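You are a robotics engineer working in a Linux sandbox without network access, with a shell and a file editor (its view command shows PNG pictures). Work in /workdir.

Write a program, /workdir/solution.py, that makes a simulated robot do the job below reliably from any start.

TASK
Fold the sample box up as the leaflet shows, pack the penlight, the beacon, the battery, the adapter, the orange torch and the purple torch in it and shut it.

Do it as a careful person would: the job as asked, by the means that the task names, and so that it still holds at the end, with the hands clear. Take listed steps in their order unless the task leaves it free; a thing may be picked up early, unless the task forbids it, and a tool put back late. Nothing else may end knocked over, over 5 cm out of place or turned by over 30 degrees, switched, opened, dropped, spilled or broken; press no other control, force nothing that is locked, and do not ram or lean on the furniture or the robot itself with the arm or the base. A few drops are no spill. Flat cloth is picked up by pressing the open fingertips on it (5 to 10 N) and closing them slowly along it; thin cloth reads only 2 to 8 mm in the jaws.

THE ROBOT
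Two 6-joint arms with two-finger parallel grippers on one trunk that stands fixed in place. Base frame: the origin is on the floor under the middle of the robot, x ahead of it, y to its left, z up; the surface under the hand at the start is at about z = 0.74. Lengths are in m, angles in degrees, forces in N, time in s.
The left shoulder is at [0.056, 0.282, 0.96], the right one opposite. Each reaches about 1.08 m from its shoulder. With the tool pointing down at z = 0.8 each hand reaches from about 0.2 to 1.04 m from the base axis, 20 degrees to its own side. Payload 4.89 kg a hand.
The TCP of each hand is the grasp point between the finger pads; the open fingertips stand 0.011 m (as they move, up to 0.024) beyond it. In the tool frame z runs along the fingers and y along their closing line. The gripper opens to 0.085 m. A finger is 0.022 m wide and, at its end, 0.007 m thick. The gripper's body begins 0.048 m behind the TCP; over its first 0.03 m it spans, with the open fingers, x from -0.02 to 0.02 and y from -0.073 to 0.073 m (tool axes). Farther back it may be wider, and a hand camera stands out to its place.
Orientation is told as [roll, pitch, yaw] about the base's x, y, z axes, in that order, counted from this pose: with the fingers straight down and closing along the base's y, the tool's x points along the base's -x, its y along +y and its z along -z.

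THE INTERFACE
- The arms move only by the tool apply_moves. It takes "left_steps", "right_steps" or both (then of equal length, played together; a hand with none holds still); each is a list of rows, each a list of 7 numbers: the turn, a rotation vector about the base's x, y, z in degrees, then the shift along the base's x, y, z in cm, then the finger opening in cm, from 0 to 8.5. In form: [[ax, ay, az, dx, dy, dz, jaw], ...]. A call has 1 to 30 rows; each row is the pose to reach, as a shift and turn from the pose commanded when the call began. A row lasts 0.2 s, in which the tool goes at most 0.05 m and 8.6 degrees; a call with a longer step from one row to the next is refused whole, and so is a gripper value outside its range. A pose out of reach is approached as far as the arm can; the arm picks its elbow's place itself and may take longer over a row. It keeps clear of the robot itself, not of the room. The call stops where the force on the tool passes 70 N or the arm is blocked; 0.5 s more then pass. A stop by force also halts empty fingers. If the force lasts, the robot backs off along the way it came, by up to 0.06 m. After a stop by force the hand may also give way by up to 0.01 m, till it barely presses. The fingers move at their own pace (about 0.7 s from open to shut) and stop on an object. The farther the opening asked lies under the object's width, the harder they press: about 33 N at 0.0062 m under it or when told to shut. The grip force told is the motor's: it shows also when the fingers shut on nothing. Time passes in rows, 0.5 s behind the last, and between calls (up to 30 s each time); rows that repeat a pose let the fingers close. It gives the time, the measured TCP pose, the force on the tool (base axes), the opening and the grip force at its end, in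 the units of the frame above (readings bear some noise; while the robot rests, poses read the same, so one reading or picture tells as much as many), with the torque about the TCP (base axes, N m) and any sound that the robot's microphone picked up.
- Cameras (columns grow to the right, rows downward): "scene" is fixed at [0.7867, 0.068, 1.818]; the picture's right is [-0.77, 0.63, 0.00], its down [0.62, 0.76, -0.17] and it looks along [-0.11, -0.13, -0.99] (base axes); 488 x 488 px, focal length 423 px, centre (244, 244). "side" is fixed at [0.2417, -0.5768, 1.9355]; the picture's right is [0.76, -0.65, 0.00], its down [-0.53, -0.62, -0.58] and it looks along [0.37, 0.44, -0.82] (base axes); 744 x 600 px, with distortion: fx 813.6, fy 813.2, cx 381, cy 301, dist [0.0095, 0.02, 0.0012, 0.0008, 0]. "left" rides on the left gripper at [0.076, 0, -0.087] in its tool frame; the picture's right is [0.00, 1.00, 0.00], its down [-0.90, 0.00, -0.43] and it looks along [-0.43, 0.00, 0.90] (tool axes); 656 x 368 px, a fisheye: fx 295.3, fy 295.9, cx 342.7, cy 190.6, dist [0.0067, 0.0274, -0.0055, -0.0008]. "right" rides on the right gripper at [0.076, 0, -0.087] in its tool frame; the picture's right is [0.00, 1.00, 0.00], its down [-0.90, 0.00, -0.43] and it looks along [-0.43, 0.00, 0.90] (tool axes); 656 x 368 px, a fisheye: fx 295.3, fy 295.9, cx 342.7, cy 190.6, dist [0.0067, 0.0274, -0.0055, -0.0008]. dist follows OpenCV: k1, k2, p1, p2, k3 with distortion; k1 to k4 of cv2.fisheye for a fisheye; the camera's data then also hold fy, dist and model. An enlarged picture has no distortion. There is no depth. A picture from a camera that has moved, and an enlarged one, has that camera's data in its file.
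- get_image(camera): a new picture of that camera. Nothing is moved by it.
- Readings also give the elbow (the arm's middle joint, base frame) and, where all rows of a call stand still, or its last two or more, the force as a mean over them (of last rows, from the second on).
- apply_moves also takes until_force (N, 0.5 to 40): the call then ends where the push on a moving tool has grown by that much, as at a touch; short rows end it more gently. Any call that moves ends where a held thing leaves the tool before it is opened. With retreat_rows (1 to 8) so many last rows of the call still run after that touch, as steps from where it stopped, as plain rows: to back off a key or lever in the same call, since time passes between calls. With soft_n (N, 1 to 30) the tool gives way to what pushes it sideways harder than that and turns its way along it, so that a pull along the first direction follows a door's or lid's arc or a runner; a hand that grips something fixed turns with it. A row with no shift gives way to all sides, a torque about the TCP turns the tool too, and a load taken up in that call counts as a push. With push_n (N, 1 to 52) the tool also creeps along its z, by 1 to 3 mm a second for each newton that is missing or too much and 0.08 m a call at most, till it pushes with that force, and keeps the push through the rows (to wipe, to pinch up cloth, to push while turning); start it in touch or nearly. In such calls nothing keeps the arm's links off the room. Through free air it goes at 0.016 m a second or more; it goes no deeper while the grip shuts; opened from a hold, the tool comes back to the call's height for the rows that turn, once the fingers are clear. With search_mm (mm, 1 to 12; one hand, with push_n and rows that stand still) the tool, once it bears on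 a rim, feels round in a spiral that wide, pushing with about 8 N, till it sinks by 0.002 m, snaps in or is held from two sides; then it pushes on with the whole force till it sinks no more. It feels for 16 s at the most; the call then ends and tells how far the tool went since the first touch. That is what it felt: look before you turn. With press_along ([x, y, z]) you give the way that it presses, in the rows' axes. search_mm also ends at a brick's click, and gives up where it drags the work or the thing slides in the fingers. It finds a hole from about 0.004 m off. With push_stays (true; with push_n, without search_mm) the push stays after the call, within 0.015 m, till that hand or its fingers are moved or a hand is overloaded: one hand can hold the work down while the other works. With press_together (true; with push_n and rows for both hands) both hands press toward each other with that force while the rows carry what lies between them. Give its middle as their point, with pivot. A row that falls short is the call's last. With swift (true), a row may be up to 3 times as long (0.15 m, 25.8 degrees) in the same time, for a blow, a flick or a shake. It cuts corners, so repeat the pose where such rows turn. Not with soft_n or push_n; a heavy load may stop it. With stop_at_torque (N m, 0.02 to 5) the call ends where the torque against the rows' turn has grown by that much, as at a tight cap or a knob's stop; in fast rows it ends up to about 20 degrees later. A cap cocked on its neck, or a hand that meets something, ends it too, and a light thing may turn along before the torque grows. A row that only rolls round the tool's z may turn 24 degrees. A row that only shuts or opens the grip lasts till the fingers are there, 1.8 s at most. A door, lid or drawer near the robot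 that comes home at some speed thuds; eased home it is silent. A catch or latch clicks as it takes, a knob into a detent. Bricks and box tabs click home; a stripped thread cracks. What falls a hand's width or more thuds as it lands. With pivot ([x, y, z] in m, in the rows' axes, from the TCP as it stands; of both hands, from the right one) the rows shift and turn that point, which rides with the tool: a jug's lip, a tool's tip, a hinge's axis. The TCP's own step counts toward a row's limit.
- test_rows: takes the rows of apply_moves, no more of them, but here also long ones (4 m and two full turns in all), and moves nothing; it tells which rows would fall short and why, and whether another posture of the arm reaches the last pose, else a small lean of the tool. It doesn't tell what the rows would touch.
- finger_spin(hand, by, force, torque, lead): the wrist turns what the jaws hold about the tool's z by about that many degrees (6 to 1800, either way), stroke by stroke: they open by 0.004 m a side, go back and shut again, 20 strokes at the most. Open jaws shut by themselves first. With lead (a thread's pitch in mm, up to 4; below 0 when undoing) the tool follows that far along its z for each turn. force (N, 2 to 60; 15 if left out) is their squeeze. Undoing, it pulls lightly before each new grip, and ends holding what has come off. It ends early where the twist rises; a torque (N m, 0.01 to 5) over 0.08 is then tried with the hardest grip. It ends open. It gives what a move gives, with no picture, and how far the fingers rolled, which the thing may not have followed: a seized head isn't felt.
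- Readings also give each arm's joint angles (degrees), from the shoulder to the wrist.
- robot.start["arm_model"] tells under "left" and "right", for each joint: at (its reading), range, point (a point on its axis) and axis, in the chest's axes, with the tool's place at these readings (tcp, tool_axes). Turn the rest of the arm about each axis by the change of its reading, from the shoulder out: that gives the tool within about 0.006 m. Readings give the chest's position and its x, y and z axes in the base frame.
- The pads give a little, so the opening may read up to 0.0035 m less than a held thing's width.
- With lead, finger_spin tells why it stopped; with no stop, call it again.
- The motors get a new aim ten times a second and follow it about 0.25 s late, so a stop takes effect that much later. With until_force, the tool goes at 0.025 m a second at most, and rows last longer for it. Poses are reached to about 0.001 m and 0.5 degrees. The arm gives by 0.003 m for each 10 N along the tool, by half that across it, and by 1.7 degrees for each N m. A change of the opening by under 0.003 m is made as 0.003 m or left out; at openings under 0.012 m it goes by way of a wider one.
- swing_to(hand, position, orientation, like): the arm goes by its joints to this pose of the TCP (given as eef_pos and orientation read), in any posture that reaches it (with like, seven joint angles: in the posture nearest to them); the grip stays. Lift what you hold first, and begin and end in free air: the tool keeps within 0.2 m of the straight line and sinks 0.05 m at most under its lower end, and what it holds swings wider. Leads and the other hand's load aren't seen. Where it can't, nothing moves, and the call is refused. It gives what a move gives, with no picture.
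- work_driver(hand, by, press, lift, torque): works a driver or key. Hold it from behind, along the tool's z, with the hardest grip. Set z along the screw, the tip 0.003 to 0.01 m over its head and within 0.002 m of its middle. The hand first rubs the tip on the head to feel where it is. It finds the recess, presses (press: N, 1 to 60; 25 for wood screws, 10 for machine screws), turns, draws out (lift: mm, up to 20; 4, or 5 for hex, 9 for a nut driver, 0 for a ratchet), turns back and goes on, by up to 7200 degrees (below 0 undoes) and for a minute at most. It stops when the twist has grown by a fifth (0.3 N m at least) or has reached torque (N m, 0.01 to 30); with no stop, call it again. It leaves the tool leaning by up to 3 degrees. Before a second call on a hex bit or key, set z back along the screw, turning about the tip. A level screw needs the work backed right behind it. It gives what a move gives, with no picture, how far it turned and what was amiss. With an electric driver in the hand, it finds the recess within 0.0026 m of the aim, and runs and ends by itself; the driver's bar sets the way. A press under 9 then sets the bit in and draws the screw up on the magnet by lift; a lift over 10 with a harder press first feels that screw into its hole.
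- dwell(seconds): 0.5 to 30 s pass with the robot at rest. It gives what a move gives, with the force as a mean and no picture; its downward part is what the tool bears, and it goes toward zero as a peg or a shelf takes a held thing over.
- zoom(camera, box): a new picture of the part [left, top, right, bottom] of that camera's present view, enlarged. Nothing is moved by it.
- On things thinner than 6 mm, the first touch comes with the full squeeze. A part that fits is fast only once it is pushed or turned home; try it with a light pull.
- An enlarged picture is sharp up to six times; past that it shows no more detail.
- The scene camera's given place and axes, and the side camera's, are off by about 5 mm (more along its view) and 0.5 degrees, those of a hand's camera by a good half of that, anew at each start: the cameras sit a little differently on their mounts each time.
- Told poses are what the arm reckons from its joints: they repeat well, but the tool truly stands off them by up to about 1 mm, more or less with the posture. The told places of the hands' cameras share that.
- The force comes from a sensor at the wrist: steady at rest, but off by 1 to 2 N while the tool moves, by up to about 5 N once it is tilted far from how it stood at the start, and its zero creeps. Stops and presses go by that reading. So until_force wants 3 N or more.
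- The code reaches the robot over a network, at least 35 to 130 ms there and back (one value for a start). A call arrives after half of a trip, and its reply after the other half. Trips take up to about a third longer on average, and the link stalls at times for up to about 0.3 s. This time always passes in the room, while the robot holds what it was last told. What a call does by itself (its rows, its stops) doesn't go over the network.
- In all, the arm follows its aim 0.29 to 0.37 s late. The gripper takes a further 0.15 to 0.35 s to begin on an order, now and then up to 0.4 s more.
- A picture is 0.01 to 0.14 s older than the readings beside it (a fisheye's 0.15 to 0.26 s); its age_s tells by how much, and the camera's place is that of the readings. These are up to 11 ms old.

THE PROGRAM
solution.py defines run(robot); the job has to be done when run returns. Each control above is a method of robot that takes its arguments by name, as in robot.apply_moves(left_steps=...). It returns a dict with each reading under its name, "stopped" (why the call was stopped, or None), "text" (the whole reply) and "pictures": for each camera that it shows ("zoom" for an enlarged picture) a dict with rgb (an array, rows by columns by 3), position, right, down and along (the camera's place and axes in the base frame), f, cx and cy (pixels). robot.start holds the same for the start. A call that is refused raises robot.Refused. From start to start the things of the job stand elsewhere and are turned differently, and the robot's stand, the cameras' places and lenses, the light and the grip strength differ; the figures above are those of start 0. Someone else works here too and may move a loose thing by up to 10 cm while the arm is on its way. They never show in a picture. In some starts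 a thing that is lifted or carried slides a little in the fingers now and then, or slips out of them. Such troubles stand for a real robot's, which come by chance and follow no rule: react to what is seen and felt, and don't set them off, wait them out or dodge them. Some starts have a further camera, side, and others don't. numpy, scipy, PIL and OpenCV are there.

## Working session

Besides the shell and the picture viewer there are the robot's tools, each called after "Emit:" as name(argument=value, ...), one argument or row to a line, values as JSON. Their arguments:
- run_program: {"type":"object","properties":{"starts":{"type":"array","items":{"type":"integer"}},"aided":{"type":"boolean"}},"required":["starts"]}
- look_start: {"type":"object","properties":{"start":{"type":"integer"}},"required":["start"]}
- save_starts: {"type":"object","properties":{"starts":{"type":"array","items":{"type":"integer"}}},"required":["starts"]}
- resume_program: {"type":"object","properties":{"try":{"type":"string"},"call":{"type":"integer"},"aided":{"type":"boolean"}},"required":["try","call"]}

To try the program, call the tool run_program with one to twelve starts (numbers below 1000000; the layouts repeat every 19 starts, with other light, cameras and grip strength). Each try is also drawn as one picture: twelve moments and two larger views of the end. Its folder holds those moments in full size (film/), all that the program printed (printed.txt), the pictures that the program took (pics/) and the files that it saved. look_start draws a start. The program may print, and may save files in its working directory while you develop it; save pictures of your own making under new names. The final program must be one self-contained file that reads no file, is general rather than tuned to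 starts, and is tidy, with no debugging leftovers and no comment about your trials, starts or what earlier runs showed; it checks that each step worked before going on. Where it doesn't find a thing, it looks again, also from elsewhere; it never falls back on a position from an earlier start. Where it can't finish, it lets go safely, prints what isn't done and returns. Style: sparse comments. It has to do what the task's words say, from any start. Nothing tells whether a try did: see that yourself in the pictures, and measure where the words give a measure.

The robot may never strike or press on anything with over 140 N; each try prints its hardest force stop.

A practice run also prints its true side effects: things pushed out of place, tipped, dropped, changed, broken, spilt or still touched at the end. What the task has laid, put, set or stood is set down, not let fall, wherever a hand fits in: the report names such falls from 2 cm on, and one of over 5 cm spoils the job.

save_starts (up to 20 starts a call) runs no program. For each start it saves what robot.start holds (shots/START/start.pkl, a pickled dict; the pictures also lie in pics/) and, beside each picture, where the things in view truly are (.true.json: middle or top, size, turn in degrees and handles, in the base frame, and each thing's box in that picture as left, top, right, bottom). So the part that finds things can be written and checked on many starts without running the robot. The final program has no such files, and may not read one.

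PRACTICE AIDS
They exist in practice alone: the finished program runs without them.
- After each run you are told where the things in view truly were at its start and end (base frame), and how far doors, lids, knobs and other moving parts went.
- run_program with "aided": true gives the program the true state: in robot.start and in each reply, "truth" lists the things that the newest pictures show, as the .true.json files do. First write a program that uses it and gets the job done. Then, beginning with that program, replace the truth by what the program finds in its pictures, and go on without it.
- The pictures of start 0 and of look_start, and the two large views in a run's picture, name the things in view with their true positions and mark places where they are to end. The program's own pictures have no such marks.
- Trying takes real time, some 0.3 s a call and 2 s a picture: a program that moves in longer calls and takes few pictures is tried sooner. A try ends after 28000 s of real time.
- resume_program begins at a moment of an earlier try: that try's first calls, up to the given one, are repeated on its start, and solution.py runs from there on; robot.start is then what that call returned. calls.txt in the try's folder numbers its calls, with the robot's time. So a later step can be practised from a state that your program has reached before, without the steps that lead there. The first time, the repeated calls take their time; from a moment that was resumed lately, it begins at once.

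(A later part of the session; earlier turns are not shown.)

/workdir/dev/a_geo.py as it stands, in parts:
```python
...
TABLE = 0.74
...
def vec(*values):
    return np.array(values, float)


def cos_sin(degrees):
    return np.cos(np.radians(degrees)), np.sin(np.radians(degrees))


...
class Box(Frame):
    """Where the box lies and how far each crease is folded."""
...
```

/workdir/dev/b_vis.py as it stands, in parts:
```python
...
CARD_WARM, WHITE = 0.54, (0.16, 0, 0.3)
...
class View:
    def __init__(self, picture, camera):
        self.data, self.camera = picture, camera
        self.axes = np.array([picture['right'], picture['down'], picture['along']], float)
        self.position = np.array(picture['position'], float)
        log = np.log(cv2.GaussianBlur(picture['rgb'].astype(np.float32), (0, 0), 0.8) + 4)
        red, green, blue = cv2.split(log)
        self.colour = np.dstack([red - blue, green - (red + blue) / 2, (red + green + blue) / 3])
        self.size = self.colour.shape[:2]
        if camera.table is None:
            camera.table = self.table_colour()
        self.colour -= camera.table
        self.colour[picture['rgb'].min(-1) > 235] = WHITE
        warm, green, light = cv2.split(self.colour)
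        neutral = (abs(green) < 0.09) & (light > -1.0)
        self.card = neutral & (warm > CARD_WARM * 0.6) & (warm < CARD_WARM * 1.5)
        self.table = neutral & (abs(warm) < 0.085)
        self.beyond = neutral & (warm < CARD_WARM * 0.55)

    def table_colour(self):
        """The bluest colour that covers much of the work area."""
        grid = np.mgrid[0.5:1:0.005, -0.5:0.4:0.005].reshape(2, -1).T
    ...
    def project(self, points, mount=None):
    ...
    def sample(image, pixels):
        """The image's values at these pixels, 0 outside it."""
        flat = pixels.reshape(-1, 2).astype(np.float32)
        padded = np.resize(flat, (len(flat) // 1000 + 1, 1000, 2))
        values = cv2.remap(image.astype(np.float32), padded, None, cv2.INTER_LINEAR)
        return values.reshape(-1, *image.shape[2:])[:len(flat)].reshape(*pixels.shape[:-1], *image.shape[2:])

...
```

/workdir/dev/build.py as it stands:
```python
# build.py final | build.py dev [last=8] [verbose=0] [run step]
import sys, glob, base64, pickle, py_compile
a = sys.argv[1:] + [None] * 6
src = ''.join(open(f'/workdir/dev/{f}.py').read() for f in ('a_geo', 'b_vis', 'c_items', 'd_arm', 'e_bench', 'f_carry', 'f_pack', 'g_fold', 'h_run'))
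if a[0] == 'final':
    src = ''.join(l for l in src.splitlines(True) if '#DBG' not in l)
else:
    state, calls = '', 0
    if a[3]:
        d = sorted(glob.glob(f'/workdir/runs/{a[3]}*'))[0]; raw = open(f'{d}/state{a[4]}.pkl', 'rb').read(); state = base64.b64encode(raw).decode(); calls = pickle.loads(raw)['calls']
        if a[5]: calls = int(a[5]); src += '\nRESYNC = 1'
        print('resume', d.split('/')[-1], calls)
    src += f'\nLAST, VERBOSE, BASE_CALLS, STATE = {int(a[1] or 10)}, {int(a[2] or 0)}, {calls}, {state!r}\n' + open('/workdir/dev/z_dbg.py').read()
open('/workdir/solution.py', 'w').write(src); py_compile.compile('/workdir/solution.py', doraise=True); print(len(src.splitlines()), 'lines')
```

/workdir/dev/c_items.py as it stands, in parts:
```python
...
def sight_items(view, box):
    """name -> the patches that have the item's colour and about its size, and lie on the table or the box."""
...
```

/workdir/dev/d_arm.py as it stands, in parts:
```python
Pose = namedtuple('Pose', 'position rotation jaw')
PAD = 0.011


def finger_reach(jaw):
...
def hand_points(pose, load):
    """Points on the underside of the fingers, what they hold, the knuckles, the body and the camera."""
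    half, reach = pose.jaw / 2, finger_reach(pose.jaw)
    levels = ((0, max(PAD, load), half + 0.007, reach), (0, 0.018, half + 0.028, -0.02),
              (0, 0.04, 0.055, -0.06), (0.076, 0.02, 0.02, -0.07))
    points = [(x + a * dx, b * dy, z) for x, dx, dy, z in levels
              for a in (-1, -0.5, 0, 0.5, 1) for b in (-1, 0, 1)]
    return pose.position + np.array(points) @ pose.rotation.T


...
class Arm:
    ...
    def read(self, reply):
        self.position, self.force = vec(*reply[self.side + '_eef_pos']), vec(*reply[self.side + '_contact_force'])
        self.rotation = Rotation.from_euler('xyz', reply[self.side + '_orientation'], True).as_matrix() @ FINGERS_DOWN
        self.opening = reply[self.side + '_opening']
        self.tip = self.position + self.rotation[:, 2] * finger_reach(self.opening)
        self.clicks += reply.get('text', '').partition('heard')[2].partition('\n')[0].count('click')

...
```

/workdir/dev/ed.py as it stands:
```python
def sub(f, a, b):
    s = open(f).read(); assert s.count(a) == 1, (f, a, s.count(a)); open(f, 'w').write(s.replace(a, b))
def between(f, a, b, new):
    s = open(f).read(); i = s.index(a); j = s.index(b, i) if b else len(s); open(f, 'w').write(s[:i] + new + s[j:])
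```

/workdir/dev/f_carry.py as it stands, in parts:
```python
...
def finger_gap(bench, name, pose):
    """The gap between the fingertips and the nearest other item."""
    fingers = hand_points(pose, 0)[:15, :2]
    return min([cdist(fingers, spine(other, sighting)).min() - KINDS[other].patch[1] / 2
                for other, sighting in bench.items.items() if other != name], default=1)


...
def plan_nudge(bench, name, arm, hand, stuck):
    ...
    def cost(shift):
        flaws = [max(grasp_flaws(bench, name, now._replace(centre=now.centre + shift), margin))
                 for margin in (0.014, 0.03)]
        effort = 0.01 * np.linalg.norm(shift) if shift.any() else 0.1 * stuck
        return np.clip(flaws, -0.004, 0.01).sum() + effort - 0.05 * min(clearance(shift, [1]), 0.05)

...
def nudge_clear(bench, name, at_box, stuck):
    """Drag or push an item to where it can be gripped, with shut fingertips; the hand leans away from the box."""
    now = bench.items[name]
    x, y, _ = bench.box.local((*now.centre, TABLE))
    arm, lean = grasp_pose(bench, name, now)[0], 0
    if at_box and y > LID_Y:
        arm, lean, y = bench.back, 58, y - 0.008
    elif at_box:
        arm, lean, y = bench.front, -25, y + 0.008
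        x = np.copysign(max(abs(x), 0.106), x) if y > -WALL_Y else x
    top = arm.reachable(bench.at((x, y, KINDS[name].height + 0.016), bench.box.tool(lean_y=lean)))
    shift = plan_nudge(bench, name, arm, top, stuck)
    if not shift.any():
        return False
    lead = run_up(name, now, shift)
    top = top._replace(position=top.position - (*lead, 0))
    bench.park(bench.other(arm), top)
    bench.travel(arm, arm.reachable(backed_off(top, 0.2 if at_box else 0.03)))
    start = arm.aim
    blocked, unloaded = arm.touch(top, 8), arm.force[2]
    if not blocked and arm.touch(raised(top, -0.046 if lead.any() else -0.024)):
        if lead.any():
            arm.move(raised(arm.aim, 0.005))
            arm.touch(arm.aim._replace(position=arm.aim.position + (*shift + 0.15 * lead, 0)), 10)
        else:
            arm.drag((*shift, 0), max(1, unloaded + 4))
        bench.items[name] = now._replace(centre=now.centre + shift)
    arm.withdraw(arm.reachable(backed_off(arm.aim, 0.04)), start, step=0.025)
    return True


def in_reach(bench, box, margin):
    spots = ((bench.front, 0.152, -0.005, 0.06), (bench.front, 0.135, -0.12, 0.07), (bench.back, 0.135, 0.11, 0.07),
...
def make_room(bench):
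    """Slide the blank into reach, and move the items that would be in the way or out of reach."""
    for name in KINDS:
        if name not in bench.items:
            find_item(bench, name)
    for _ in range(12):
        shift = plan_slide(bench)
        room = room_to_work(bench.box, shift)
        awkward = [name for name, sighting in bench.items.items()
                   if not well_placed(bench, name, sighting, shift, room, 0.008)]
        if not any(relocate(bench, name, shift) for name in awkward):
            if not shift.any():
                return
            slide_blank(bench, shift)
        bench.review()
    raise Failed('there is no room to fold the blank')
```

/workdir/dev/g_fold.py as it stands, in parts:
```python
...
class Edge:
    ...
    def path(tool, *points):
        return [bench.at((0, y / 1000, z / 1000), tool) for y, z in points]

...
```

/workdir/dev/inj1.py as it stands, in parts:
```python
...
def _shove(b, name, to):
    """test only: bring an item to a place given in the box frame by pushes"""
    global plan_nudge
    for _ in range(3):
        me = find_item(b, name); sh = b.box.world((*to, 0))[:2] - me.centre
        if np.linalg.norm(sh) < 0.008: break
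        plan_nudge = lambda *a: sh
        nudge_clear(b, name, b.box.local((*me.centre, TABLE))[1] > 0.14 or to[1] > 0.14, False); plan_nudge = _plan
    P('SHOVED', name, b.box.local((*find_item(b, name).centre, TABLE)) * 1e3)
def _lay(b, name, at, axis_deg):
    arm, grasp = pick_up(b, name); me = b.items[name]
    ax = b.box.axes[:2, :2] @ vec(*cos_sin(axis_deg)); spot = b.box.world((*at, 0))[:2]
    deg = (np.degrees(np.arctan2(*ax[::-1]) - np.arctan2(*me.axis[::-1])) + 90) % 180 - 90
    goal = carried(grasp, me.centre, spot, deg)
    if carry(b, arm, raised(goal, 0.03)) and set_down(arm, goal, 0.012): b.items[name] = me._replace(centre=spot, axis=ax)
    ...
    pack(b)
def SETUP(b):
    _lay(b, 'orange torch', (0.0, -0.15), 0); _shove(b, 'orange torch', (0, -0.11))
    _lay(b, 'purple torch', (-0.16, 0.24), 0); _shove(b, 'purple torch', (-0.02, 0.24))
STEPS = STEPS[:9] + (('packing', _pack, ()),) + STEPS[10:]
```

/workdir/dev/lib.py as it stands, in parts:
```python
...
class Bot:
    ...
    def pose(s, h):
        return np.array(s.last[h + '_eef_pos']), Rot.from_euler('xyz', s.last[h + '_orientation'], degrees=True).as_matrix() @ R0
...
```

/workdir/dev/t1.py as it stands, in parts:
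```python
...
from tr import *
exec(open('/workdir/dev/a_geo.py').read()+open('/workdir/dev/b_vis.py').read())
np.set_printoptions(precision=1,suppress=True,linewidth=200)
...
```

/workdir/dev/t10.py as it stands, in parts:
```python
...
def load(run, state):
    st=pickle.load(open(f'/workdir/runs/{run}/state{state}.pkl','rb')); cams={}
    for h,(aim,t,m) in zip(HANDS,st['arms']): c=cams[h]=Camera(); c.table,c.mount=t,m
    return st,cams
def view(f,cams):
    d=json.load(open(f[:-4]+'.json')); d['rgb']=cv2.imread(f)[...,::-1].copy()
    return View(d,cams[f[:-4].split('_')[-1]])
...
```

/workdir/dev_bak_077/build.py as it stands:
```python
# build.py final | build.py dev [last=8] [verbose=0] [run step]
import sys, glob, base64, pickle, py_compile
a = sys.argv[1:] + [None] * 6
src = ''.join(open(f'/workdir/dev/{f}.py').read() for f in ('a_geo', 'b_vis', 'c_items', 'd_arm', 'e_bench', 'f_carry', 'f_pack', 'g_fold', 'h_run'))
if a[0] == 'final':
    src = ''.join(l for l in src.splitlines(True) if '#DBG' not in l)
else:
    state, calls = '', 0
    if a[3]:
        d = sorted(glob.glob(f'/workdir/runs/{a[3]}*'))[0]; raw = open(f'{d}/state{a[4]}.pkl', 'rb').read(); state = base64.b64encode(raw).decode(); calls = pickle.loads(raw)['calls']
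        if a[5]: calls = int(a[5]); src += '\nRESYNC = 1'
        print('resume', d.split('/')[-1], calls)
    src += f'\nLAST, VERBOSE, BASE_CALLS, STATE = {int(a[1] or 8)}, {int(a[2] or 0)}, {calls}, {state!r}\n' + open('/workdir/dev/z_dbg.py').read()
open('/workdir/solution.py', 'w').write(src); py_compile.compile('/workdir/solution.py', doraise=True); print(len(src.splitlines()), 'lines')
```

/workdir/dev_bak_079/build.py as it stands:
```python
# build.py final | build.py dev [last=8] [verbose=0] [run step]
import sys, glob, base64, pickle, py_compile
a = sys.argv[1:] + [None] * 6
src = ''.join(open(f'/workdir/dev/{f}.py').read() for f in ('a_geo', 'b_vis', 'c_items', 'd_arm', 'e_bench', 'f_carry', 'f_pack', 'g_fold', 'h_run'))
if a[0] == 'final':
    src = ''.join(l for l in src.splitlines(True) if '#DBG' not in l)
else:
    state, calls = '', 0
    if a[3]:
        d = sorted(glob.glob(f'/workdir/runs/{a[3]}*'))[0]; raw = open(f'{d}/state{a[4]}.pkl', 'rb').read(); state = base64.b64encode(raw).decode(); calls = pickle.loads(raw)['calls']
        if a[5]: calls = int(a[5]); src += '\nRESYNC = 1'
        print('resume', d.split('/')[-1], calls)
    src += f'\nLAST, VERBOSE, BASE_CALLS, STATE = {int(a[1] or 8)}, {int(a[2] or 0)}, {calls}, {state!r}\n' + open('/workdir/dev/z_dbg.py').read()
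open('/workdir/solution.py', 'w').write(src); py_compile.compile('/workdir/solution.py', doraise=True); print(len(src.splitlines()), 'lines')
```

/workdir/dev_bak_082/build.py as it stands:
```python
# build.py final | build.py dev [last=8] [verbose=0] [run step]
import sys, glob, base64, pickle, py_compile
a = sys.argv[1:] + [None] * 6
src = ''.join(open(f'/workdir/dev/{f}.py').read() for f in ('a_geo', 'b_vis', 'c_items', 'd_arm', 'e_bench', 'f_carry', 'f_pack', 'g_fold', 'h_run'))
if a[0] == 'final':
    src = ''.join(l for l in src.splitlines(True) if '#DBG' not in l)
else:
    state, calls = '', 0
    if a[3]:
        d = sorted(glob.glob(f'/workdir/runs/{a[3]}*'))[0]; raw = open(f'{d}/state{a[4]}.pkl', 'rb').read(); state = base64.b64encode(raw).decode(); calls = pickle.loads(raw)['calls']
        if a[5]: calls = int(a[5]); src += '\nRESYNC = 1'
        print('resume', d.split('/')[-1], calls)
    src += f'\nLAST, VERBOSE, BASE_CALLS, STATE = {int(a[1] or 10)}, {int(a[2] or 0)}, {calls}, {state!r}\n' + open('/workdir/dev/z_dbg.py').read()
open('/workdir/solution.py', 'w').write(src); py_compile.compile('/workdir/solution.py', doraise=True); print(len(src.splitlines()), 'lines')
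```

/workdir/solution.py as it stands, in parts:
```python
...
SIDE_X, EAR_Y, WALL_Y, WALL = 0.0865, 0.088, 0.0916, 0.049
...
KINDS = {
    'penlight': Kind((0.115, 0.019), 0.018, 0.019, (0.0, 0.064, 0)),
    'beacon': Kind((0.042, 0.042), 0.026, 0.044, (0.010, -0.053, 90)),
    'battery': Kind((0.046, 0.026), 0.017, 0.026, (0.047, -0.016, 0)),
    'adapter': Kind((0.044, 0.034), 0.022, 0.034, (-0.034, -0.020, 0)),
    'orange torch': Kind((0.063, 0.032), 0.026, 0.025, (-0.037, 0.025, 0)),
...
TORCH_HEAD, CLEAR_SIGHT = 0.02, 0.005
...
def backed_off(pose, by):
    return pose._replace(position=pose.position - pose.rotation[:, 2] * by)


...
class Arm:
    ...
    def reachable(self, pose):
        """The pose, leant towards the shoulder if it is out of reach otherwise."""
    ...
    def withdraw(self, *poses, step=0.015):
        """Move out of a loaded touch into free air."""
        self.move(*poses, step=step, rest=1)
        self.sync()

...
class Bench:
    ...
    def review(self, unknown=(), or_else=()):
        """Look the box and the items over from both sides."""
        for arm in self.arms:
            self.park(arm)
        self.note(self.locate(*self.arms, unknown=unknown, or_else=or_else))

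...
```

```bash
cd /workdir/runs/093_start86; grep -v "locate" log.txt | awk '!/  mv/' | cut -c1-200
```

```text
[299 652s] == 9 packing
[302 656s] found orange torch [ 604.2 -268.3] err [ 4.2 -1.3] size [67.4 31.4] slant 0.35 doubt 0.6
[305 662s] picked orange torch right w25.6
[309 669s] set it True dz -1.1 w34.7
[312 671s] found orange torch [ 693.  -194.3] err [4.  0.7] size [67.2 31. ] slant 0.33 doubt 1.0
[318 685s] slot PULLED True (False, False) orange torch [ 703.5 -153.7]
[321 687s] found orange torch [ 701.3 -150. ] err [4.3 1. ] size [66.3 31.2] slant 0.33 doubt 0.8
[324 690s] found orange torch [ 701.6 -149.5] err [4.6 1.5] size [67.7 31.8] slant 0.34 doubt 0.2
[324 690s] SHOVED orange torch [  -2.6 -106.3    0. ]
[327 693s] found purple torch [ 719.5 -318.5] err [4.5 0.5] size [69.8 32.3] slant 0.34 doubt 0.0
[330 699s] picked purple torch right w25.9
[335 712s] set it True dz -0.7 w35.2
[339 721s] found purple torch [615.6 220.4] err [3.6 0.4] size [70.4 32.2] slant 0.33 doubt 0.0
[347 751s] slot PULLED True (np.True_, False) purple torch [753.2 193.4]
[350 756s] found purple torch [751.5 183.9] err [ 5.5 -2.1] size [76.3 32.8] slant 0.86 doubt 0.0
[357 778s] slot PULLED True (np.True_, False) purple torch [753.2 193.4]
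[360 783s] found purple torch [751.7 183.7] err [ 5.7 -2.3] size [76.3 33.9] slant 0.87 doubt 0.0
[367 805s] slot PULLED True (np.True_, False) purple torch [753.2 193.4]
[370 810s] found purple torch [751.8 183.6] err [ 5.8 -2.4] size [76.3 32.8] slant 0.87 doubt 0.0
[370 810s] SHOVED purple torch [-19.5 230.2   0. ]
[370 810s] SET UP
[377 818s] survey 
[381 826s] found penlight [790.4 432.8] err [ 3.4 -3.2] size [118.6  19.2] slant 0.35 doubt 0.0
[384 832s] picked penlight left w20.0
[385 834s] STOP stopped in row 6 (left hand): the held thing left the tool; the commanded pose is now the measured one [-95.8 402.4  75.3]
[392 844s] survey 
[398 852s] found penlight [786.7 398.7] err [ 1.7 -3.3] size [119.   19.3] slant 0.33 doubt 0.0
[401 858s] picked penlight left w18.4
[410 873s] set it True dz -1.0 w28.0
[416 878s] survey pe pen[-2 63 13]
[419 885s] found beacon [679.  441.8] err [ 2.  -0.2] size [43.4 42.4] slant 0.34 doubt 0.0
[422 891s] picked beacon left w44.0
[432 907s] set it True dz -0.4 w53.1
[439 916s] survey pebe bea[ 11 -51  16]
[442 922s] found battery [909.4 335.7] err [ 1.4 -0.3] size [48.9 28.1] slant 0.35 doubt 0.0
[445 931s] picked battery left w25.9
[455 946s] set it True dz 0.1 w34.7
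[462 954s] survey pebeba bat[ 47 -16  11]
[482 992s] found adapter [909.4  -6.1] err [9.4 7.9] size [44.3 33.4] slant 0.43 doubt 0.6
[485 999s] picked adapter right w33.9
[494 1011s] set it True dz 1.9 w42.9
[500 1017s] survey pebebaa ada[-49 -21  14]
[503 1021s] found orange torch [ 701.1 -152.4] err [4.1 1.6] size [65.5 31. ] slant 0.34 doubt 1.0
[510 1040s] slot PULLED True (np.False_, False) orange torch [ 573.1 -129.8]
[513 1043s] found orange torch [ 579.9 -128.8] err [3.9 1.2] size [68.3 30.8] slant 0.38 doubt 1.2
[521 1075s] slot PULLED True (np.True_, False) orange torch [579.9  41.2]
[525 1082s] found orange torch [593.4  40. ] err [4.4 1. ] size [68.9 31.1] slant 0.39 doubt 0.9
[528 1088s] picked orange torch left w25.9
[537 1099s] set it True dz 0.1 w34.7
[543 1105s] survey pebebaao tor[-43  24  14]
[546 1111s] found purple torch [751.6 183.7] err [ 5.6 -2.3] size [76.3 33.9] slant 0.86 doubt 0.0
[554 1145s] slot PULLED True (np.True_, False) purple torch [591.9 241.8]
[557 1150s] found purple torch [611.  235.3] err [ 3.  -2.7] size [68.5 32.5] slant 0.42 doubt 0.0
[560 1156s] picked purple torch left w25.6
[569 1169s] set it True dz -0.4 w34.7
[575 1175s] survey pebebaaopu tor[33 23 14]
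[575 1175s] extents pen[-6.7  0.6 57.  55.5] bea[  1.7   1.4  31.5 -72. ] bat[  4.7  -3.4  72.  -33. ] ada[ -5.7  -2.4  60.  -39. ] ora[-4.4 -0.6 72.  10.5] pur[-0.4 -1.5 69.   9. ]
[575 1175s] done
```

```bash
cd /workdir/dev
cat > /tmp/p.py <<'EOF'
from ed import *
sub('d_arm.py', '''    points = [(x + a * dx, b * dy, z) for x, dx, dy, z in levels
              for a in (-1, -0.5, 0, 0.5, 1) for b in (-1, 0, 1)]
    return pose.position + np.array(points) @ pose.rotation.T
''', '''    points = np.vstack([HAND_GRID * (dx, dy, 0) + (x, 0, z) for x, dx, dy, z in levels])
    return pose.position + points @ pose.rotation.T
''')
sub('d_arm.py', "PAD = 0.011\n", "PAD = 0.011\nHAND_GRID = np.mgrid[-1:1:5j, -1:1:7j, :1].reshape(3, -1).T\n")
sub('f_carry.py', "hand_points(pose, 0)[:15, :2]", "hand_points(pose, 0)[:len(HAND_GRID), :2]")
s = open('inj1.py').read()
i, j = s.index('def SETUP'), s.index('STEPS = ')
open('inj1.py', 'w').write(s[:i] + '''def SETUP(b):
    _lay(b, 'penlight', (0.0, -0.15), 0); _shove(b, 'penlight', (0, -0.104))
    _lay(b, 'battery', (-0.14, 0.05), 90); _shove(b, 'battery', (-0.101, 0.05))
    _lay(b, 'beacon', (-0.15, -0.05), 90); _shove(b, 'beacon', (-0.11, -0.05))
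    _lay(b, 'adapter', (0.15, 0.03), 90); _shove(b, 'adapter', (0.106, 0.03))
''' + s[j:])
EOF
PYTHONPATH=. python3 /tmp/p.py; python3 build.py dev 9 1 082_start86 9; cat inj1.py >> ../solution.py
```

```text
resume 082_start86 299
1762 lines
```

Emit:
resume_program(
  try="082_start86",
  call=299,
  aided=true,
)

```text
start 86: the program ran to its end; ended at 1536 s after 470 calls; force stops 0; side effects: none; picture: runs/094_start86/film.png
truly, at the start (base frame, m): sample box middle [0.75, -0.064, 0.741], turned -11.0 degrees; penlight middle [0.787, 0.436, 0.749], turned 111.0 degrees; sample box inside top [0.75, -0.063, 0.743], turned -11.0 degrees; beacon middle [0.677, 0.442, 0.753], turned -161.0 degrees; battery middle [0.908, 0.336, 0.748], turned 71.0 degrees; adapter middle [0.953, 0.0, 0.751], turned -143.0 degrees; torch middle [0.6, -0.267, 0.751], turned -11.0 degrees; torch middle [0.71, -0.289, 0.751], turned -16.0 degrees; sample box left lid wing middle [0.693, 0.181, 0.741], turned to 0.0 degrees (shut 90.0, open 0.0); sample box left front ear middle [0.619, -0.159, 0.741], turned to -0.0 degrees (shut 90.0, open 0.0); sample box lid flap middle [0.812, 0.264, 0.741], turned to 0.0 degrees (shut 90.0, open 0.0); sample box lid middle [0.792, 0.159, 0.741], turned to 0.0 degrees (shut 90.0, open 0.0); sample box left back ear middle [0.662, 0.07, 0.741], turned to 0.0 degrees (shut 90.0, open 0.0); sample box inner wall middle [0.718, -0.233, 0.741], turned to 0.0 degrees (shut 90.0, open 0.0); sample box wall top middle [0.723, -0.206, 0.741], turned to -0.0 degrees (shut 90.0, open 0.0); sample box front wall middle [0.728, -0.179, 0.741], turned to -0.0 degrees (shut 90.0, open 0.0)
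truly, at the end (base frame, m): sample box middle [0.729, -0.03, 0.741], turned -10.0 degrees; penlight middle [0.74, 0.035, 0.752], turned 171.0 degrees; sample box inside top [0.729, -0.028, 0.743], turned -10.0 degrees; beacon middle [0.73, -0.084, 0.756], turned 12.0 degrees; battery middle [0.768, -0.053, 0.751], turned 170.0 degrees; adapter middle [0.835, -0.049, 0.751], turned -101.0 degrees; torch middle [0.6, -0.267, 0.751], turned -11.0 degrees; torch middle [0.715, -0.319, 0.751], turned -15.0 degrees; sample box lid flap middle [0.779, 0.243, 0.889], turned to 43.7 degrees (shut 90.0, open 0.0); sample box lid middle [0.766, 0.169, 0.82], turned to -1.1 degrees (shut 90.0, open 0.0); sample box right lid wing middle [0.844, 0.146, 0.838], turned to 91.7 degrees (shut 90.0, open 0.0); sample box left lid wing middle [0.685, 0.176, 0.838], turned to 93.8 degrees (shut 90.0, open 0.0); sample box wall top middle [0.713, -0.117, 0.791], turned to 87.5 degrees (shut 90.0, open 0.0); sample box front wall middle [0.712, -0.12, 0.766], turned to 89.4 degrees (shut 90.0, open 0.0); sample box inner wall middle [0.714, -0.113, 0.767], turned to 91.6 degrees (shut 90.0, open 0.0); sample box right front ear middle [0.769, -0.127, 0.766], turned to 89.6 degrees (shut 90.0, open 0.0)
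truly, parts that move: sample box left lid wing turns from 90 (shut) to 0 (open) degrees: 0 at the start, 0 to 93.8 on the way, 93.8 at the end; sample box left front ear turns from 90 (shut) to 0 (open) degrees: -0 at the start, -0 to 89.6 on the way, 89.6 at the end; sample box lid flap turns from 90 (shut) to 0 (open) degrees: 0 at the start, 0 to 43.8 on the way, 43.7 at the end; sample box lid turns from 90 (shut) to 0 (open) degrees: 0 at the start, -1.2 to 0 on the way, -1.1 at the end; sample box left back ear turns from 90 (shut) to 0 (open) degrees: 0 at the start, 0 to 92.6 on the way, 92.6 at the end; sample box inner wall turns from 90 (shut) to 0 (open) degrees: 0 at the start, 0 to 91.6 on the way, 91.6 at the end; sample box wall top turns from 90 (shut) to 0 (open) degrees: -0 at the start, -0 to 87.8 on the way, 87.5 at the end; sample box front wall turns from 90 (shut) to 0 (open) degrees: -0 at the start, -0 to 90.5 on the way, 89.4 at the end
Trouble: the adapter is not to be seen
Trouble: the adapter is not to be seen
Trouble: the adapter is not to be seen
FAILED packing
```

```bash
cd /workdir/runs/094_start86; grep -v "locate" log.txt | awk '!/  mv/' | cut -c1-200
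```

```text
[299 652s] == 9 packing
[302 657s] found penlight [790.4 433. ] err [ 3.4 -3. ] size [118.9  19.1] slant 0.34 doubt 0.0
[305 662s] picked penlight left w20.0
[310 676s] set it True dz 1.3 w28.8
[314 686s] found penlight [ 695.8 -192.2] err [ 3.8 -0.2] size [117.8  18.7] slant 0.35 doubt 0.3
[320 698s] slot PULLED True (False, False) penlight [ 704.7 -147.8]
[326 703s] found penlight [ 698.3 -183.5] err [ 4.3 -0.5] size [118.4  18.6] slant 0.35 doubt 0.4
[332 715s] slot PULLED True (False, False) penlight [ 704.7 -147.8]
[338 720s] found penlight [ 698.7 -181. ] err [ 3.7 -0. ] size [117.5  18.6] slant 0.34 doubt 0.4
[344 732s] slot PULLED True (False, False) penlight [ 704.7 -147.8]
[347 734s] found penlight [ 706.1 -136.2] err [ 3.1 -1.2] size [117.2  17.3] slant 0.35 doubt 1.7
[347 734s] SHOVED penlight [ -0.9 -92.3   0. ]
[351 742s] found battery [909.3 336. ] err [1.3 0. ] size [48.4 28.1] slant 0.35 doubt 0.0
[354 751s] picked battery left w26.4
[358 761s] set it True dz 2.8 w34.7
[361 764s] found battery [597.4  25.9] err [-0.6 -5.1] size [45.4 27.7] slant 0.36 doubt 0.6
[367 778s] slot PULLED True (False, False) battery [636.2  23.2]
[370 782s] found battery [627.1  22.9] err [ 0.1 -6.1] size [44.4 27.3] slant 0.35 doubt 1.6
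[376 795s] slot PULLED True (False, False) battery [636.2  23.2]
[379 800s] found battery [630.5  23.1] err [-0.5 -5.9] size [44.4 27.6] slant 0.34 doubt 1.6
[382 802s] found battery [630.8  23.1] err [-0.2 -5.9] size [44.8 27.5] slant 0.34 doubt 1.2
[382 802s] SHOVED battery [-106.3   48.8    0. ]
[385 808s] found beacon [678.1 441.5] err [ 1.1 -0.5] size [43.  41.5] slant 0.34 doubt 0.5
[388 814s] picked beacon left w44.0
[393 826s] set it True dz 0.5 w53.1
[397 835s] found beacon [569.9 -66.5] err [ 1.9 -0.5] size [43.  41.5] slant 0.35 doubt 0.5
[403 847s] slot PULLED True (False, False) beacon [607.6 -73.1]
[406 850s] found beacon [603.6 -73.5] err [ 1.6 -0.5] size [43.  41.5] slant 0.33 doubt 0.5
[409 852s] found beacon [603.5 -73.2] err [ 1.5 -0.2] size [43.  41.5] slant 0.34 doubt 0.5
[409 852s] SHOVED beacon [-113.9  -51.     0. ]
[428 888s] found adapter [908.9  -5.6] err [8.9 8.4] size [43.4 31.9] slant 0.43 doubt 2.1
[431 894s] picked adapter right w33.9
[435 902s] set it True dz -1.2 w42.9
[438 904s] found adapter [877.7 -46.2] err [ 1.7 11.8] size [43.4 33.1] slant 0.35 doubt 0.9
[444 918s] slot PULLED True (False, False) adapter [835.1 -37.5]
[483 988s] FAILED the adapter is not to be seen ['_pack:1782', 'SETUP:1789', '_shove:1768', 'g:1682', 'find_item:860']
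[498 1006s] survey 
[520 1044s] found penlight [ 705.8 -136.1] err [ 2.8 -1.1] size [117.4  16.4] slant 0.34 doubt 2.6
[524 1062s] slot PULLED True (np.True_, False) penlight [ 705.8 -136.1]
[546 1098s] found penlight [ 706.2 -135.9] err [ 3.2 -0.9] size [118.7  16.3] slant 0.33 doubt 2.7
[550 1116s] slot PULLED True (np.True_, False) penlight [ 706.2 -135.9]
[553 1121s] found penlight [ 706.1 -136.2] err [ 3.1 -1.2] size [118.3  15.9] slant 0.35 doubt 3.1
[557 1140s] slot PULLED True (np.True_, False) penlight [ 706.1 -136.2]
[560 1144s] found penlight [ 706.6 -136. ] err [ 3.6 -1. ] size [118.5  16.8] slant 0.35 doubt 2.2
[567 1170s] slot PULLED True (np.True_, False) penlight [ 671.6 -196.6]
[581 1190s] found penlight [ 701.4 -140.6] err [3.4 0.4] size [118.1  18.7] slant 0.34 doubt 0.3
[588 1216s] slot PULLED True (np.True_, False) penlight [ 656.4 -194.2]
[591 1219s] found penlight [ 657.1 -194.2] err [ 4.1 -0.2] size [117.6  18.9] slant 0.35 doubt 0.1
[594 1225s] picked penlight right w20.0
[603 1237s] set it True dz 0.8 w28.8
[609 1243s] survey pe pen[-2 65 12]
[612 1247s] found beacon [603.8 -72.7] err [1.8 0.3] size [43.  41.5] slant 0.35 doubt 0.5
[619 1277s] slot PULLED True (np.True_, False) beacon [583.8 -38. ]
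[622 1281s] found beacon [584.7 -39.9] err [ 1.7 -0.9] size [43.  41.5] slant 0.35 doubt 0.5
[625 1287s] picked beacon right w44.0
[634 1300s] set it True dz 0.7 w53.6
[640 1307s] survey pebe bea[  9 -54  16]
[644 1316s] found battery [630.7  22.8] err [-0.3 -6.2] size [44.8 27.6] slant 0.36 doubt 1.2
[652 1345s] slot PULLED True (np.True_, False) battery [577.1  67.8]
[656 1353s] found battery [578.8  66.9] err [-0.2 -5.1] size [45.7 27.7] slant 0.34 doubt 0.3
[659 1359s] picked battery left w26.4
[669 1373s] set it True dz 0.2 w34.7
[676 1382s] survey pebeba bat[ 41 -15  11]
[711 1444s] FAILED the adapter is not to be seen ['_pack:1784', 'pack:1221', 'put_in_box:1169', 'g:1682', 'pick_up:876', 'g:1682', 'find_item:860']
[726 1461s] survey pebeba
[765 1530s] FAILED the adapter is not to be seen ['_pack:1784', 'pack:1221', 'put_in_box:1169', 'g:1682', 'pick_up:876', 'g:1682', 'find_item:860']
```

```bash
cd /workdir/dev; cat t10.py; cat m.py; grep -n "get_image" ../runs/094_start86/calls.txt | awk '{print $1}' | tr '\n' ' ' | cut -c1-50; ls ../runs/094_start86/pics | grep png | wc -l; ls ../runs/094_start86/pics | grep png | tr '\n' ' '; sed -n '436,452p' ../runs/094_start86/calls.txt; awk -F'[][ ]' '$2>=436 && $2<=484' ../runs/094_start86/log.txt | cut -c1-150 | head -20
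```

```text
import sys, glob, json, pickle; sys.path.insert(0,'/workdir')
import solution; solution.P=lambda *a,**k:None
from solution import *
def load(run, state):
    st=pickle.load(open(f'/workdir/runs/{run}/state{state}.pkl','rb')); cams={}
    for h,(aim,t,m) in zip(HANDS,st['arms']): c=cams[h]=Camera(); c.table,c.mount=t,m
    return st,cams
def view(f,cams):
    d=json.load(open(f[:-4]+'.json')); d['rgb']=cv2.imread(f)[...,::-1].copy()
    return View(d,cams[f[:-4].split('_')[-1]])
if __name__=='__main__':
    run=sys.argv[1]; st,cams=load(run,7); p=np.array([*map(float,sys.argv[2:4]),TABLE+0.02]); lo,hi=map(int,sys.argv[4:6]); ims=[]
    for f in sorted(glob.glob(f'/workdir/runs/{run}/pics/*t.png')):
        n=int(f.split('/')[-1][:3])
        if not lo<=n<=hi: continue
        v=view(f,cams); px=v.project(p[None])[0]
        if not(20<px[0]<636 and 20<px[1]<348): continue
        c=v.colour[int(px[1]),int(px[0])]; s=sight_items(v)['adapter']
        print(f.split('/')[-1], px.round(), np.round(c*100), v.data['rgb'][int(px[1]),int(px[0])], [(np.round(x.centre*1e3),round(x.doubt*1e3,1)) for x in s], 'table', np.round(np.median(v.colour[v.table],0)*100))
import sys, glob, cv2, numpy as np, os
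# montage: m.py run cols size [patterns]
run = sorted(glob.glob(f'/workdir/runs/{sys.argv[1]}*'))[-1] if sys.argv[1] != 'last' else max(glob.glob('/workdir/runs/*'), key=os.path.getmtime)
cols = int(sys.argv[2]); W = int(sys.argv[3])
fs = [f for p in (sys.argv[4:] or ['s*.png']) for f in sorted(glob.glob(run + '/' + p)) if f.endswith('png')]
ims = []
for f in fs:
    im = cv2.imread(f); im = cv2.resize(im, (W, int(im.shape[0] * W / im.shape[1])), interpolation=cv2.INTER_AREA if W < im.shape[1] else cv2.INTER_CUBIC)
    cv2.putText(im, os.path.basename(f)[:-4], (4, 16), 0, 0.55, (0, 0, 255), 2); ims.append(im)
rows = []
for i in range(0, len(ims), cols):
    r = ims[i:i + cols]; H = max(x.shape[0] for x in r)
    r = [np.pad(x, ((0, H - x.shape[0]), (0, 0), (0, 0))) for x in r] + [np.zeros((H, W, 3), np.uint8)] * (cols - len(r))
    rows.append(np.hstack(r))
cv2.imwrite('/workdir/tmp/a.png', np.vstack(rows)); print(run, len(ims))
3:3 6:6 9:9 12:12 15:15 18:18 22:22 32:32 34:34 43
95
347_right.png 350_left.png 362_right.png 372_right.png 375_right.png 384_right.png 387_right.png 397_right.png 401_left.png 412_left.png 421_left.png 430_left.png 433_left.png 437_left.png 449_right.png 459_right.png 462_right.png 465_right.png 469_left.png 473_right.png 477_left.png 481_right.png 492_right.png 501_right.png 505_left.png 509_right.png 514_left.png 518_right.png 522_left.png 526_right.png 530_left.png 534_right.png 538_left.png 546_left.png 548_right.png 551_right.png 554_right.png 557_right.png 561_left.png 565_right.png 569_left.png 573_right.png 576_right.png 584_right.png 588_left.png 592_right.png 596_left.png 600_right.png 603_right.png 611_right.png 618_right.png 629_right.png 633_left.png 637_right.png 640_right.png 650_right.png 656_left.png 658_right.png 666_right.png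 669_right.png 672_right.png 682_right.png 688_left.png 690_right.png 698_right.png 701_right.png 705_left.png 717_left.png 724_left.png 727_right.png 735_left.png 738_left.png 741_left.png 745_right.png 749_left.png 753_right.png 757_left.png 761_right.png 765_left.png 769_right.png 774_left.png 781_left.png 783_right.png 786_right.png 789_right.png 793_left.png 797_right.png 801_left.png 805_right.png 809_left.png 813_right.png 816_right.png 820_left.png 825_right.png 829_left.png 436 903.0 s apply_moves
437 904.1 s dwell
438 904.2 s get_image
439 908.5 s apply_moves
440 910.8 s apply_moves
441 912.8 s apply_moves
442 914.4 s apply_moves
443 916.9 s apply_moves
444 918.5 s apply_moves
445 922.0 s apply_moves
446 923.1 s dwell
447 923.1 s get_image
448 926.7 s apply_moves
449 929.1 s apply_moves
450 930.2 s dwell
451 930.3 s get_image
452 933.7 s apply_moves
[436 903s]   mv r 4 tip [149.9  30.  129.1] f [-0.   1.1 -0.2] j46
[438 904s] found adapter [877.7 -46.2] err [ 1.7 11.8] size [43.4 33.1] slant 0.35 doubt 0.9
[439 908s]   mv r 14 tip [149.9  29.7  68.4] f [-0.2  0.5 -0.3] j0
[440 911s]   mv r 8 tip [149.9  29.6  38.8] f [-0.4  0.3 -0.5] j0 until_force
[441 913s]   mv r 7 tip [149.8  29.6  22.8] f [-0.1  0.8  0.3] j0 until_force
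[442 914s]   mv r 5 tip [149.9  29.6  22.8] f [-0.8  0.1  3.3] j0 push_n press_along
[443 917s]   mv r 9 tip [107.8  29.9  22.8] f [2.  0.8 4.4] j0 push_n press_along
[444 918s]   mv r 5 tip [148.6  30.1  66.7] f [-0.3  0.4 -0.4] j0
[444 918s] slot PULLED True (False, False) adapter [835.1 -37.5]
[445 922s]   mv r 14 tip [105.5  29.6 130.9] f [ 0.4  1.1 -1. ] j58
[448 927s]   mv r 14 tip [ -20.6 -300.4  180. ] f [ 0.3  1.1 -0.7] j0
[449 929s]   mv l 9 tip [-250.2  404.9  289.2] f [ 0.  -0.1  1.1] j85
[452 934s]   mv l 9 tip [-19.4 400.  239.8] f [-0.5 -0.   0.7] j0
[453 936s]   mv r 6 tip [ -92.2 -380.1  290.4] f [-0.   1.  -1.1] j85
[456 941s]   mv r 6 tip [ -20.  -300.   180.4] f [-0.2  0.8 -0.4] j0
[457 944s]   mv l 12 tip [-191.   110.3  289.8] f [-0.  -0.3 -0.1] j85
[460 949s]   mv l 12 tip [-19.1 399.9 240.3] f [ 0.2 -0.3  0.9] j0
[461 952s]   mv r 10 tip [-150.6  -85.7  289.5] f [-0.5  0.8 -0.8] j85
[464 957s]   mv r 10 tip [ -19.3 -300.6  180.2] f [-0.5  0.6 -0.1] j0
[465 958s]   mv l 4 tip [-73.7 440.1 288.9] f [ 0.1 -0.6  0.7] j85
```

```bash
cd /workdir/dev; python3 m.py 094 2 656 'pics/462_right.png' 'pics/465_right.png' 'pics/492_right.png' 'pics/496*.png' 'pics/501_right.png'
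```

```text
/workdir/runs/094_start86 4
```

View /workdir/tmp/a.png

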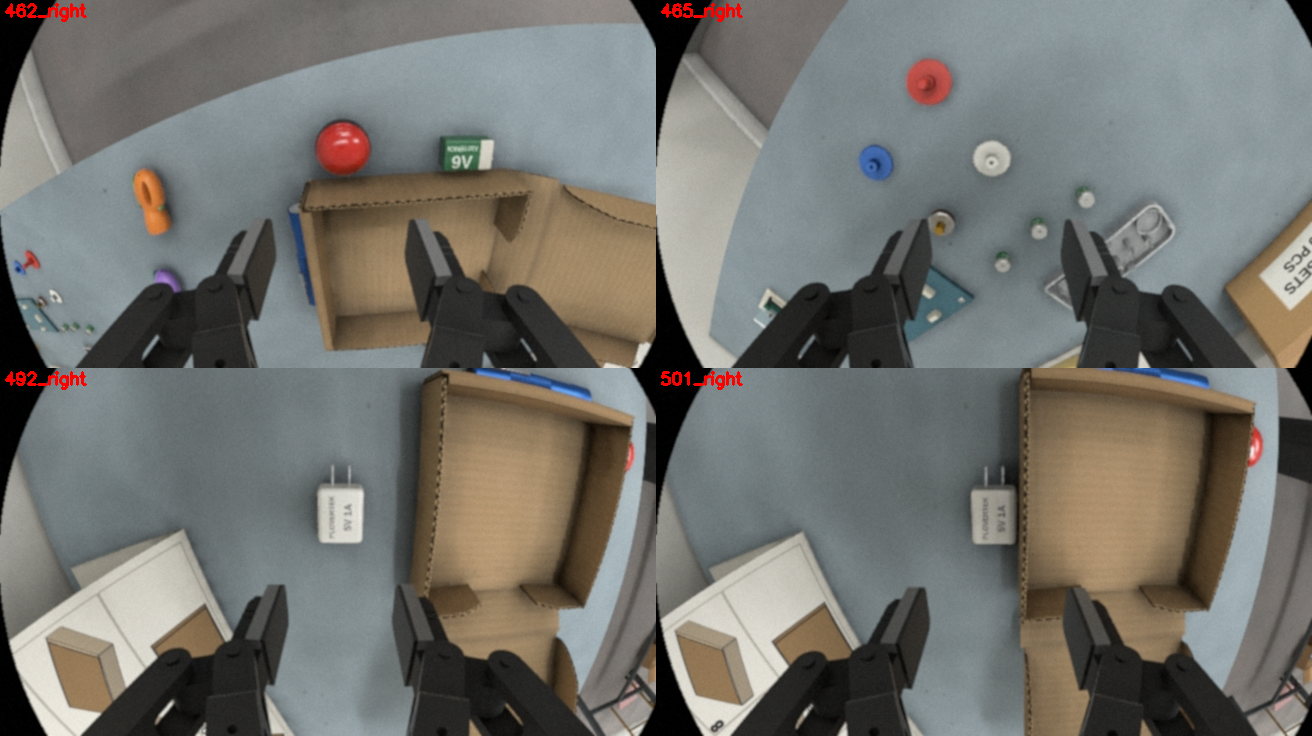

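```bash
cd /workdir/dev; python3 build.py final >/dev/null; cat > t17.py <<'EOF'
import sys; sys.path.insert(0,'/workdir/dev')
from t10 import *
run='094_start86'; st,cams=load('082_start86',9)
box=Box(*st['box'][0], st['box'][1])
for n,p in (('492_right',(.8777,-.046)),('501_right',(.836,-.039)),('481_right',(.909,-.006))):
    v=view(f'/workdir/runs/{run}/pics/{n}.png',cams)
    g=np.mgrid[-.012:.012:9j,-.012:.012:9j].reshape(2,-1).T+p
    c=v.sample(v.colour,v.project(np.c_[g,np.full(len(g),TABLE+.022)]))
    ring=np.array([vec(*cos_sin(a))*.045+p for a in range(0,360,10)]); px=v.project(np.c_[ring,np.full(len(ring),TABLE)])
    t=v.sample(v.colour,px)[v.sample(v.table,px)>.5]
    print(n,np.percentile(c,(10,50,90),axis=0).T.round(2).tolist(),'table',np.median(t,0).round(2))
for f in sorted(glob.glob('/workdir/runs/093_start86/pics/*t.png')):
    n=int(f.split('/')[-1][:3])
    v=view(f,cams); p=(.909,-.006); px=v.project(vec(*p,TABLE+.022)[None])[0]
    if 515<n<545 and 20<px[0]<636 and 20<px[1]<348:
        g=np.mgrid[-.008:.008:9j,-.008:.008:9j].reshape(2,-1).T+p
        c=v.sample(v.colour,v.project(np.c_[g,np.full(len(g),TABLE+.022)]))
        print(f.split('/')[-1],px.round(),np.median(c,0).round(2),[(np.round(x.centre*1e3),round(x.doubt*1e3,1)) for x in sight_items(v,box)['adapter']])
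print(st['items']['adapter'])
EOF
python3 t17.py
```

```text
492_right [[0.15, 0.16, 0.16], [-0.01, -0.01, -0.01], [0.04, 0.17, 0.23]] table [ 0.02  0.   -0.37]
501_right [[0.18, 0.19, 0.2], [-0.01, -0.01, -0.0], [-0.39, -0.21, -0.07]] table [ 0.03  0.   -0.51]
481_right [[0.15, 0.16, 0.16], [-0.01, -0.01, -0.01], [-0.01, 0.15, 0.19]] table [ 0.02  0.   -0.38]
517_left.png [399. 237.] [ 0.16 -0.01  0.21] [(array([914.,  -9.]), np.float64(1.3))]
525_left.png [149. 297.] [ 0.15 -0.01  0.33] []
529_right.png [531. 299.] [ 0.15 -0.01  0.05] []
533_left.png [284. 313.] [ 0.14 -0.01  0.33] [(array([916., -13.]), 0.0)]
537_right.png [362. 124.] [ 0.16 -0.01  0.22] [(array([909.,  -6.]), np.float64(0.6))]
544_left.png [145. 251.] [ 0.34  0.   -0.42] []
(array([ 0.71107855, -0.62536035]), array([-0.70710678,  0.70710678]), np.float64(1.1898655925700783), np.float64(0.012090448379516602))
```

```bash
cd /workdir/dev; cp /workdir/solution.py /workdir/tmp/old_solution.py
cat > /tmp/p.py <<'EOF'
from ed import *
sub('b_vis.py', '''        self.beyond = neutral & (warm < CARD_WARM * 0.55)
''', '''        self.beyond = neutral & (warm < CARD_WARM * 0.55)
        shade = cv2.blur(light * self.table, (61, 61)) / (cv2.blur(self.table.astype(np.float32), (61, 61)) + 0.05)
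        self.colour[..., 2] -= np.minimum(shade, 0)
''')
sub('f_carry.py', '''        if name not in bench.items:
            find_item''', '''        if name not in bench.items or bench.items[name].doubt > CLEAR_SIGHT:
            find_item''')
sub('f_carry.py', '''        effort = 0.01 * np.linalg.norm(shift) if shift.any() else 0.1 * stuck
''', '''        rolling = abs(shift @ (now.axis[1], -now.axis[0])) * (name == 'penlight')
        effort = 0.01 * np.linalg.norm(shift) + 0.05 * rolling if shift.any() else 0.1 * stuck
''')
sub('f_carry.py', '''    elif at_box:
        arm, lean, y = bench.front, -25, y + 0.008
        x = np.copysign(max(abs(x), 0.106), x) if y > -WALL_Y else x
''', '''    elif at_box and y > -WALL_Y:
        arm, lean, x = bench.front, -25 * (y > 0.03), np.copysign(max(abs(x), 0.104), x)
    elif at_box:
        arm, y = bench.front, min(y, -0.102)
''')
sub('f_carry.py', '''    arm.withdraw(arm.reachable(backed_off(arm.aim, 0.04)), start, step=0.025)
    return True
''', '''    arm.withdraw(arm.reachable(backed_off(arm.aim, 0.04)), start, step=0.025)
    if at_box:
        bench.review()
    return True
''')
EOF
PYTHONPATH=. python3 /tmp/p.py; python3 build.py final
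cat > t18.py <<'EOF'
import sys, importlib.util; sys.path.insert(0,'/workdir/dev')
from t10 import *
spec=importlib.util.spec_from_file_location('old','/workdir/tmp/old_solution.py'); old=importlib.util.module_from_spec(spec); spec.loader.exec_module(old)
def both(f,cams,box):
    d=json.load(open(f[:-4]+'.json')); d['rgb']=cv2.imread(f)[...,::-1].copy(); c=cams[f[:-4].split('_')[-1]]
    return old.sight_items(old.View(d,c),box), sight_items(View(d,c),box)
def job(run):
    st,cams=load(run,9 if run!='082_start88' else 1); box=Box(*st['box'][0], st['box'][1]); out=[]; n=[0,0]
    for f in sorted(glob.glob(f'/workdir/runs/{run}/pics/*t.png')):
        a,b=both(f,cams,box)
        for k in KINDS:
            A=[s for s in a[k] if s.doubt<CLEAR_SIGHT]; B=[s for s in b[k] if s.doubt<CLEAR_SIGHT]; n[0]+=len(A); n[1]+=len(B)
            for tag,P_,Q in (('-',A,B),('+',B,A)):
                for s in P_:
                    if all(np.linalg.norm(s.centre-t.centre)>0.003 for t in Q): out.append(f'{tag}{k[:3]}{f.split("/")[-1][:3]}({s.centre[0]*1e3:.0f},{s.centre[1]*1e3:.0f})')
    return f'{run} {n} '+' '.join(out)
if __name__=='__main__':
    from multiprocessing import Pool
    for l in Pool(4).imap(job,[f'082_start{n}' for n in (70,71,72,73,74,75,76,80,81,84,86,88)]): print(l)
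EOF
time python3 t18.py
```

```text
1641 lines
082_start70 [103, 103] 
082_start71 [97, 97] 
082_start72 [113, 113] 
082_start73 [87, 93] +ada007(834,-352) +ada042(835,-352) -ada052(838,-357) +ada052(836,-355) +ada335(833,-352) +ada354(834,-352) +ada361(839,-359) +ada409(839,-359)
082_start74 [86, 86] 
082_start75 [76, 76] -ada048(897,-338) +ada048(894,-336) -ada108(897,-339) +ada108(893,-337) -ada165(896,-339) +ada165(894,-336)
082_start76 [134, 134] -ada065(726,-399) +ada065(723,-397)
082_start80 [117, 117] 
082_start81 [108, 108] -bat048(952,239) +bat048(958,241) -ada063(980,-226) +ada063(977,-225)
082_start84 [82, 82] 
082_start86 [157, 158] -ada169(911,-15) +ada169(908,-12) +bat415(892,106) -ada446(912,-13) +ada446(910,-11)
082_start88 [39, 39] -ada008(1011,-294) +ada008(1007,-294) -ada019(1009,-294) +ada019(1005,-294) -ada043(1011,-294) +ada043(1008,-294) -ada062(1012,-294) +ada062(1008,-295)
real	1m2.080s
user	1m40.921s
sys	0m14.705s
```

```bash
cd /workdir/dev; sed -i "s/    P('SHOVED'/    b.review(); P('SHOVED'/" inj1.py; python3 build.py dev 10 1 082_start86 9; cat inj1.py >> ../solution.py
```

```text
resume 082_start86 299
1768 lines
```

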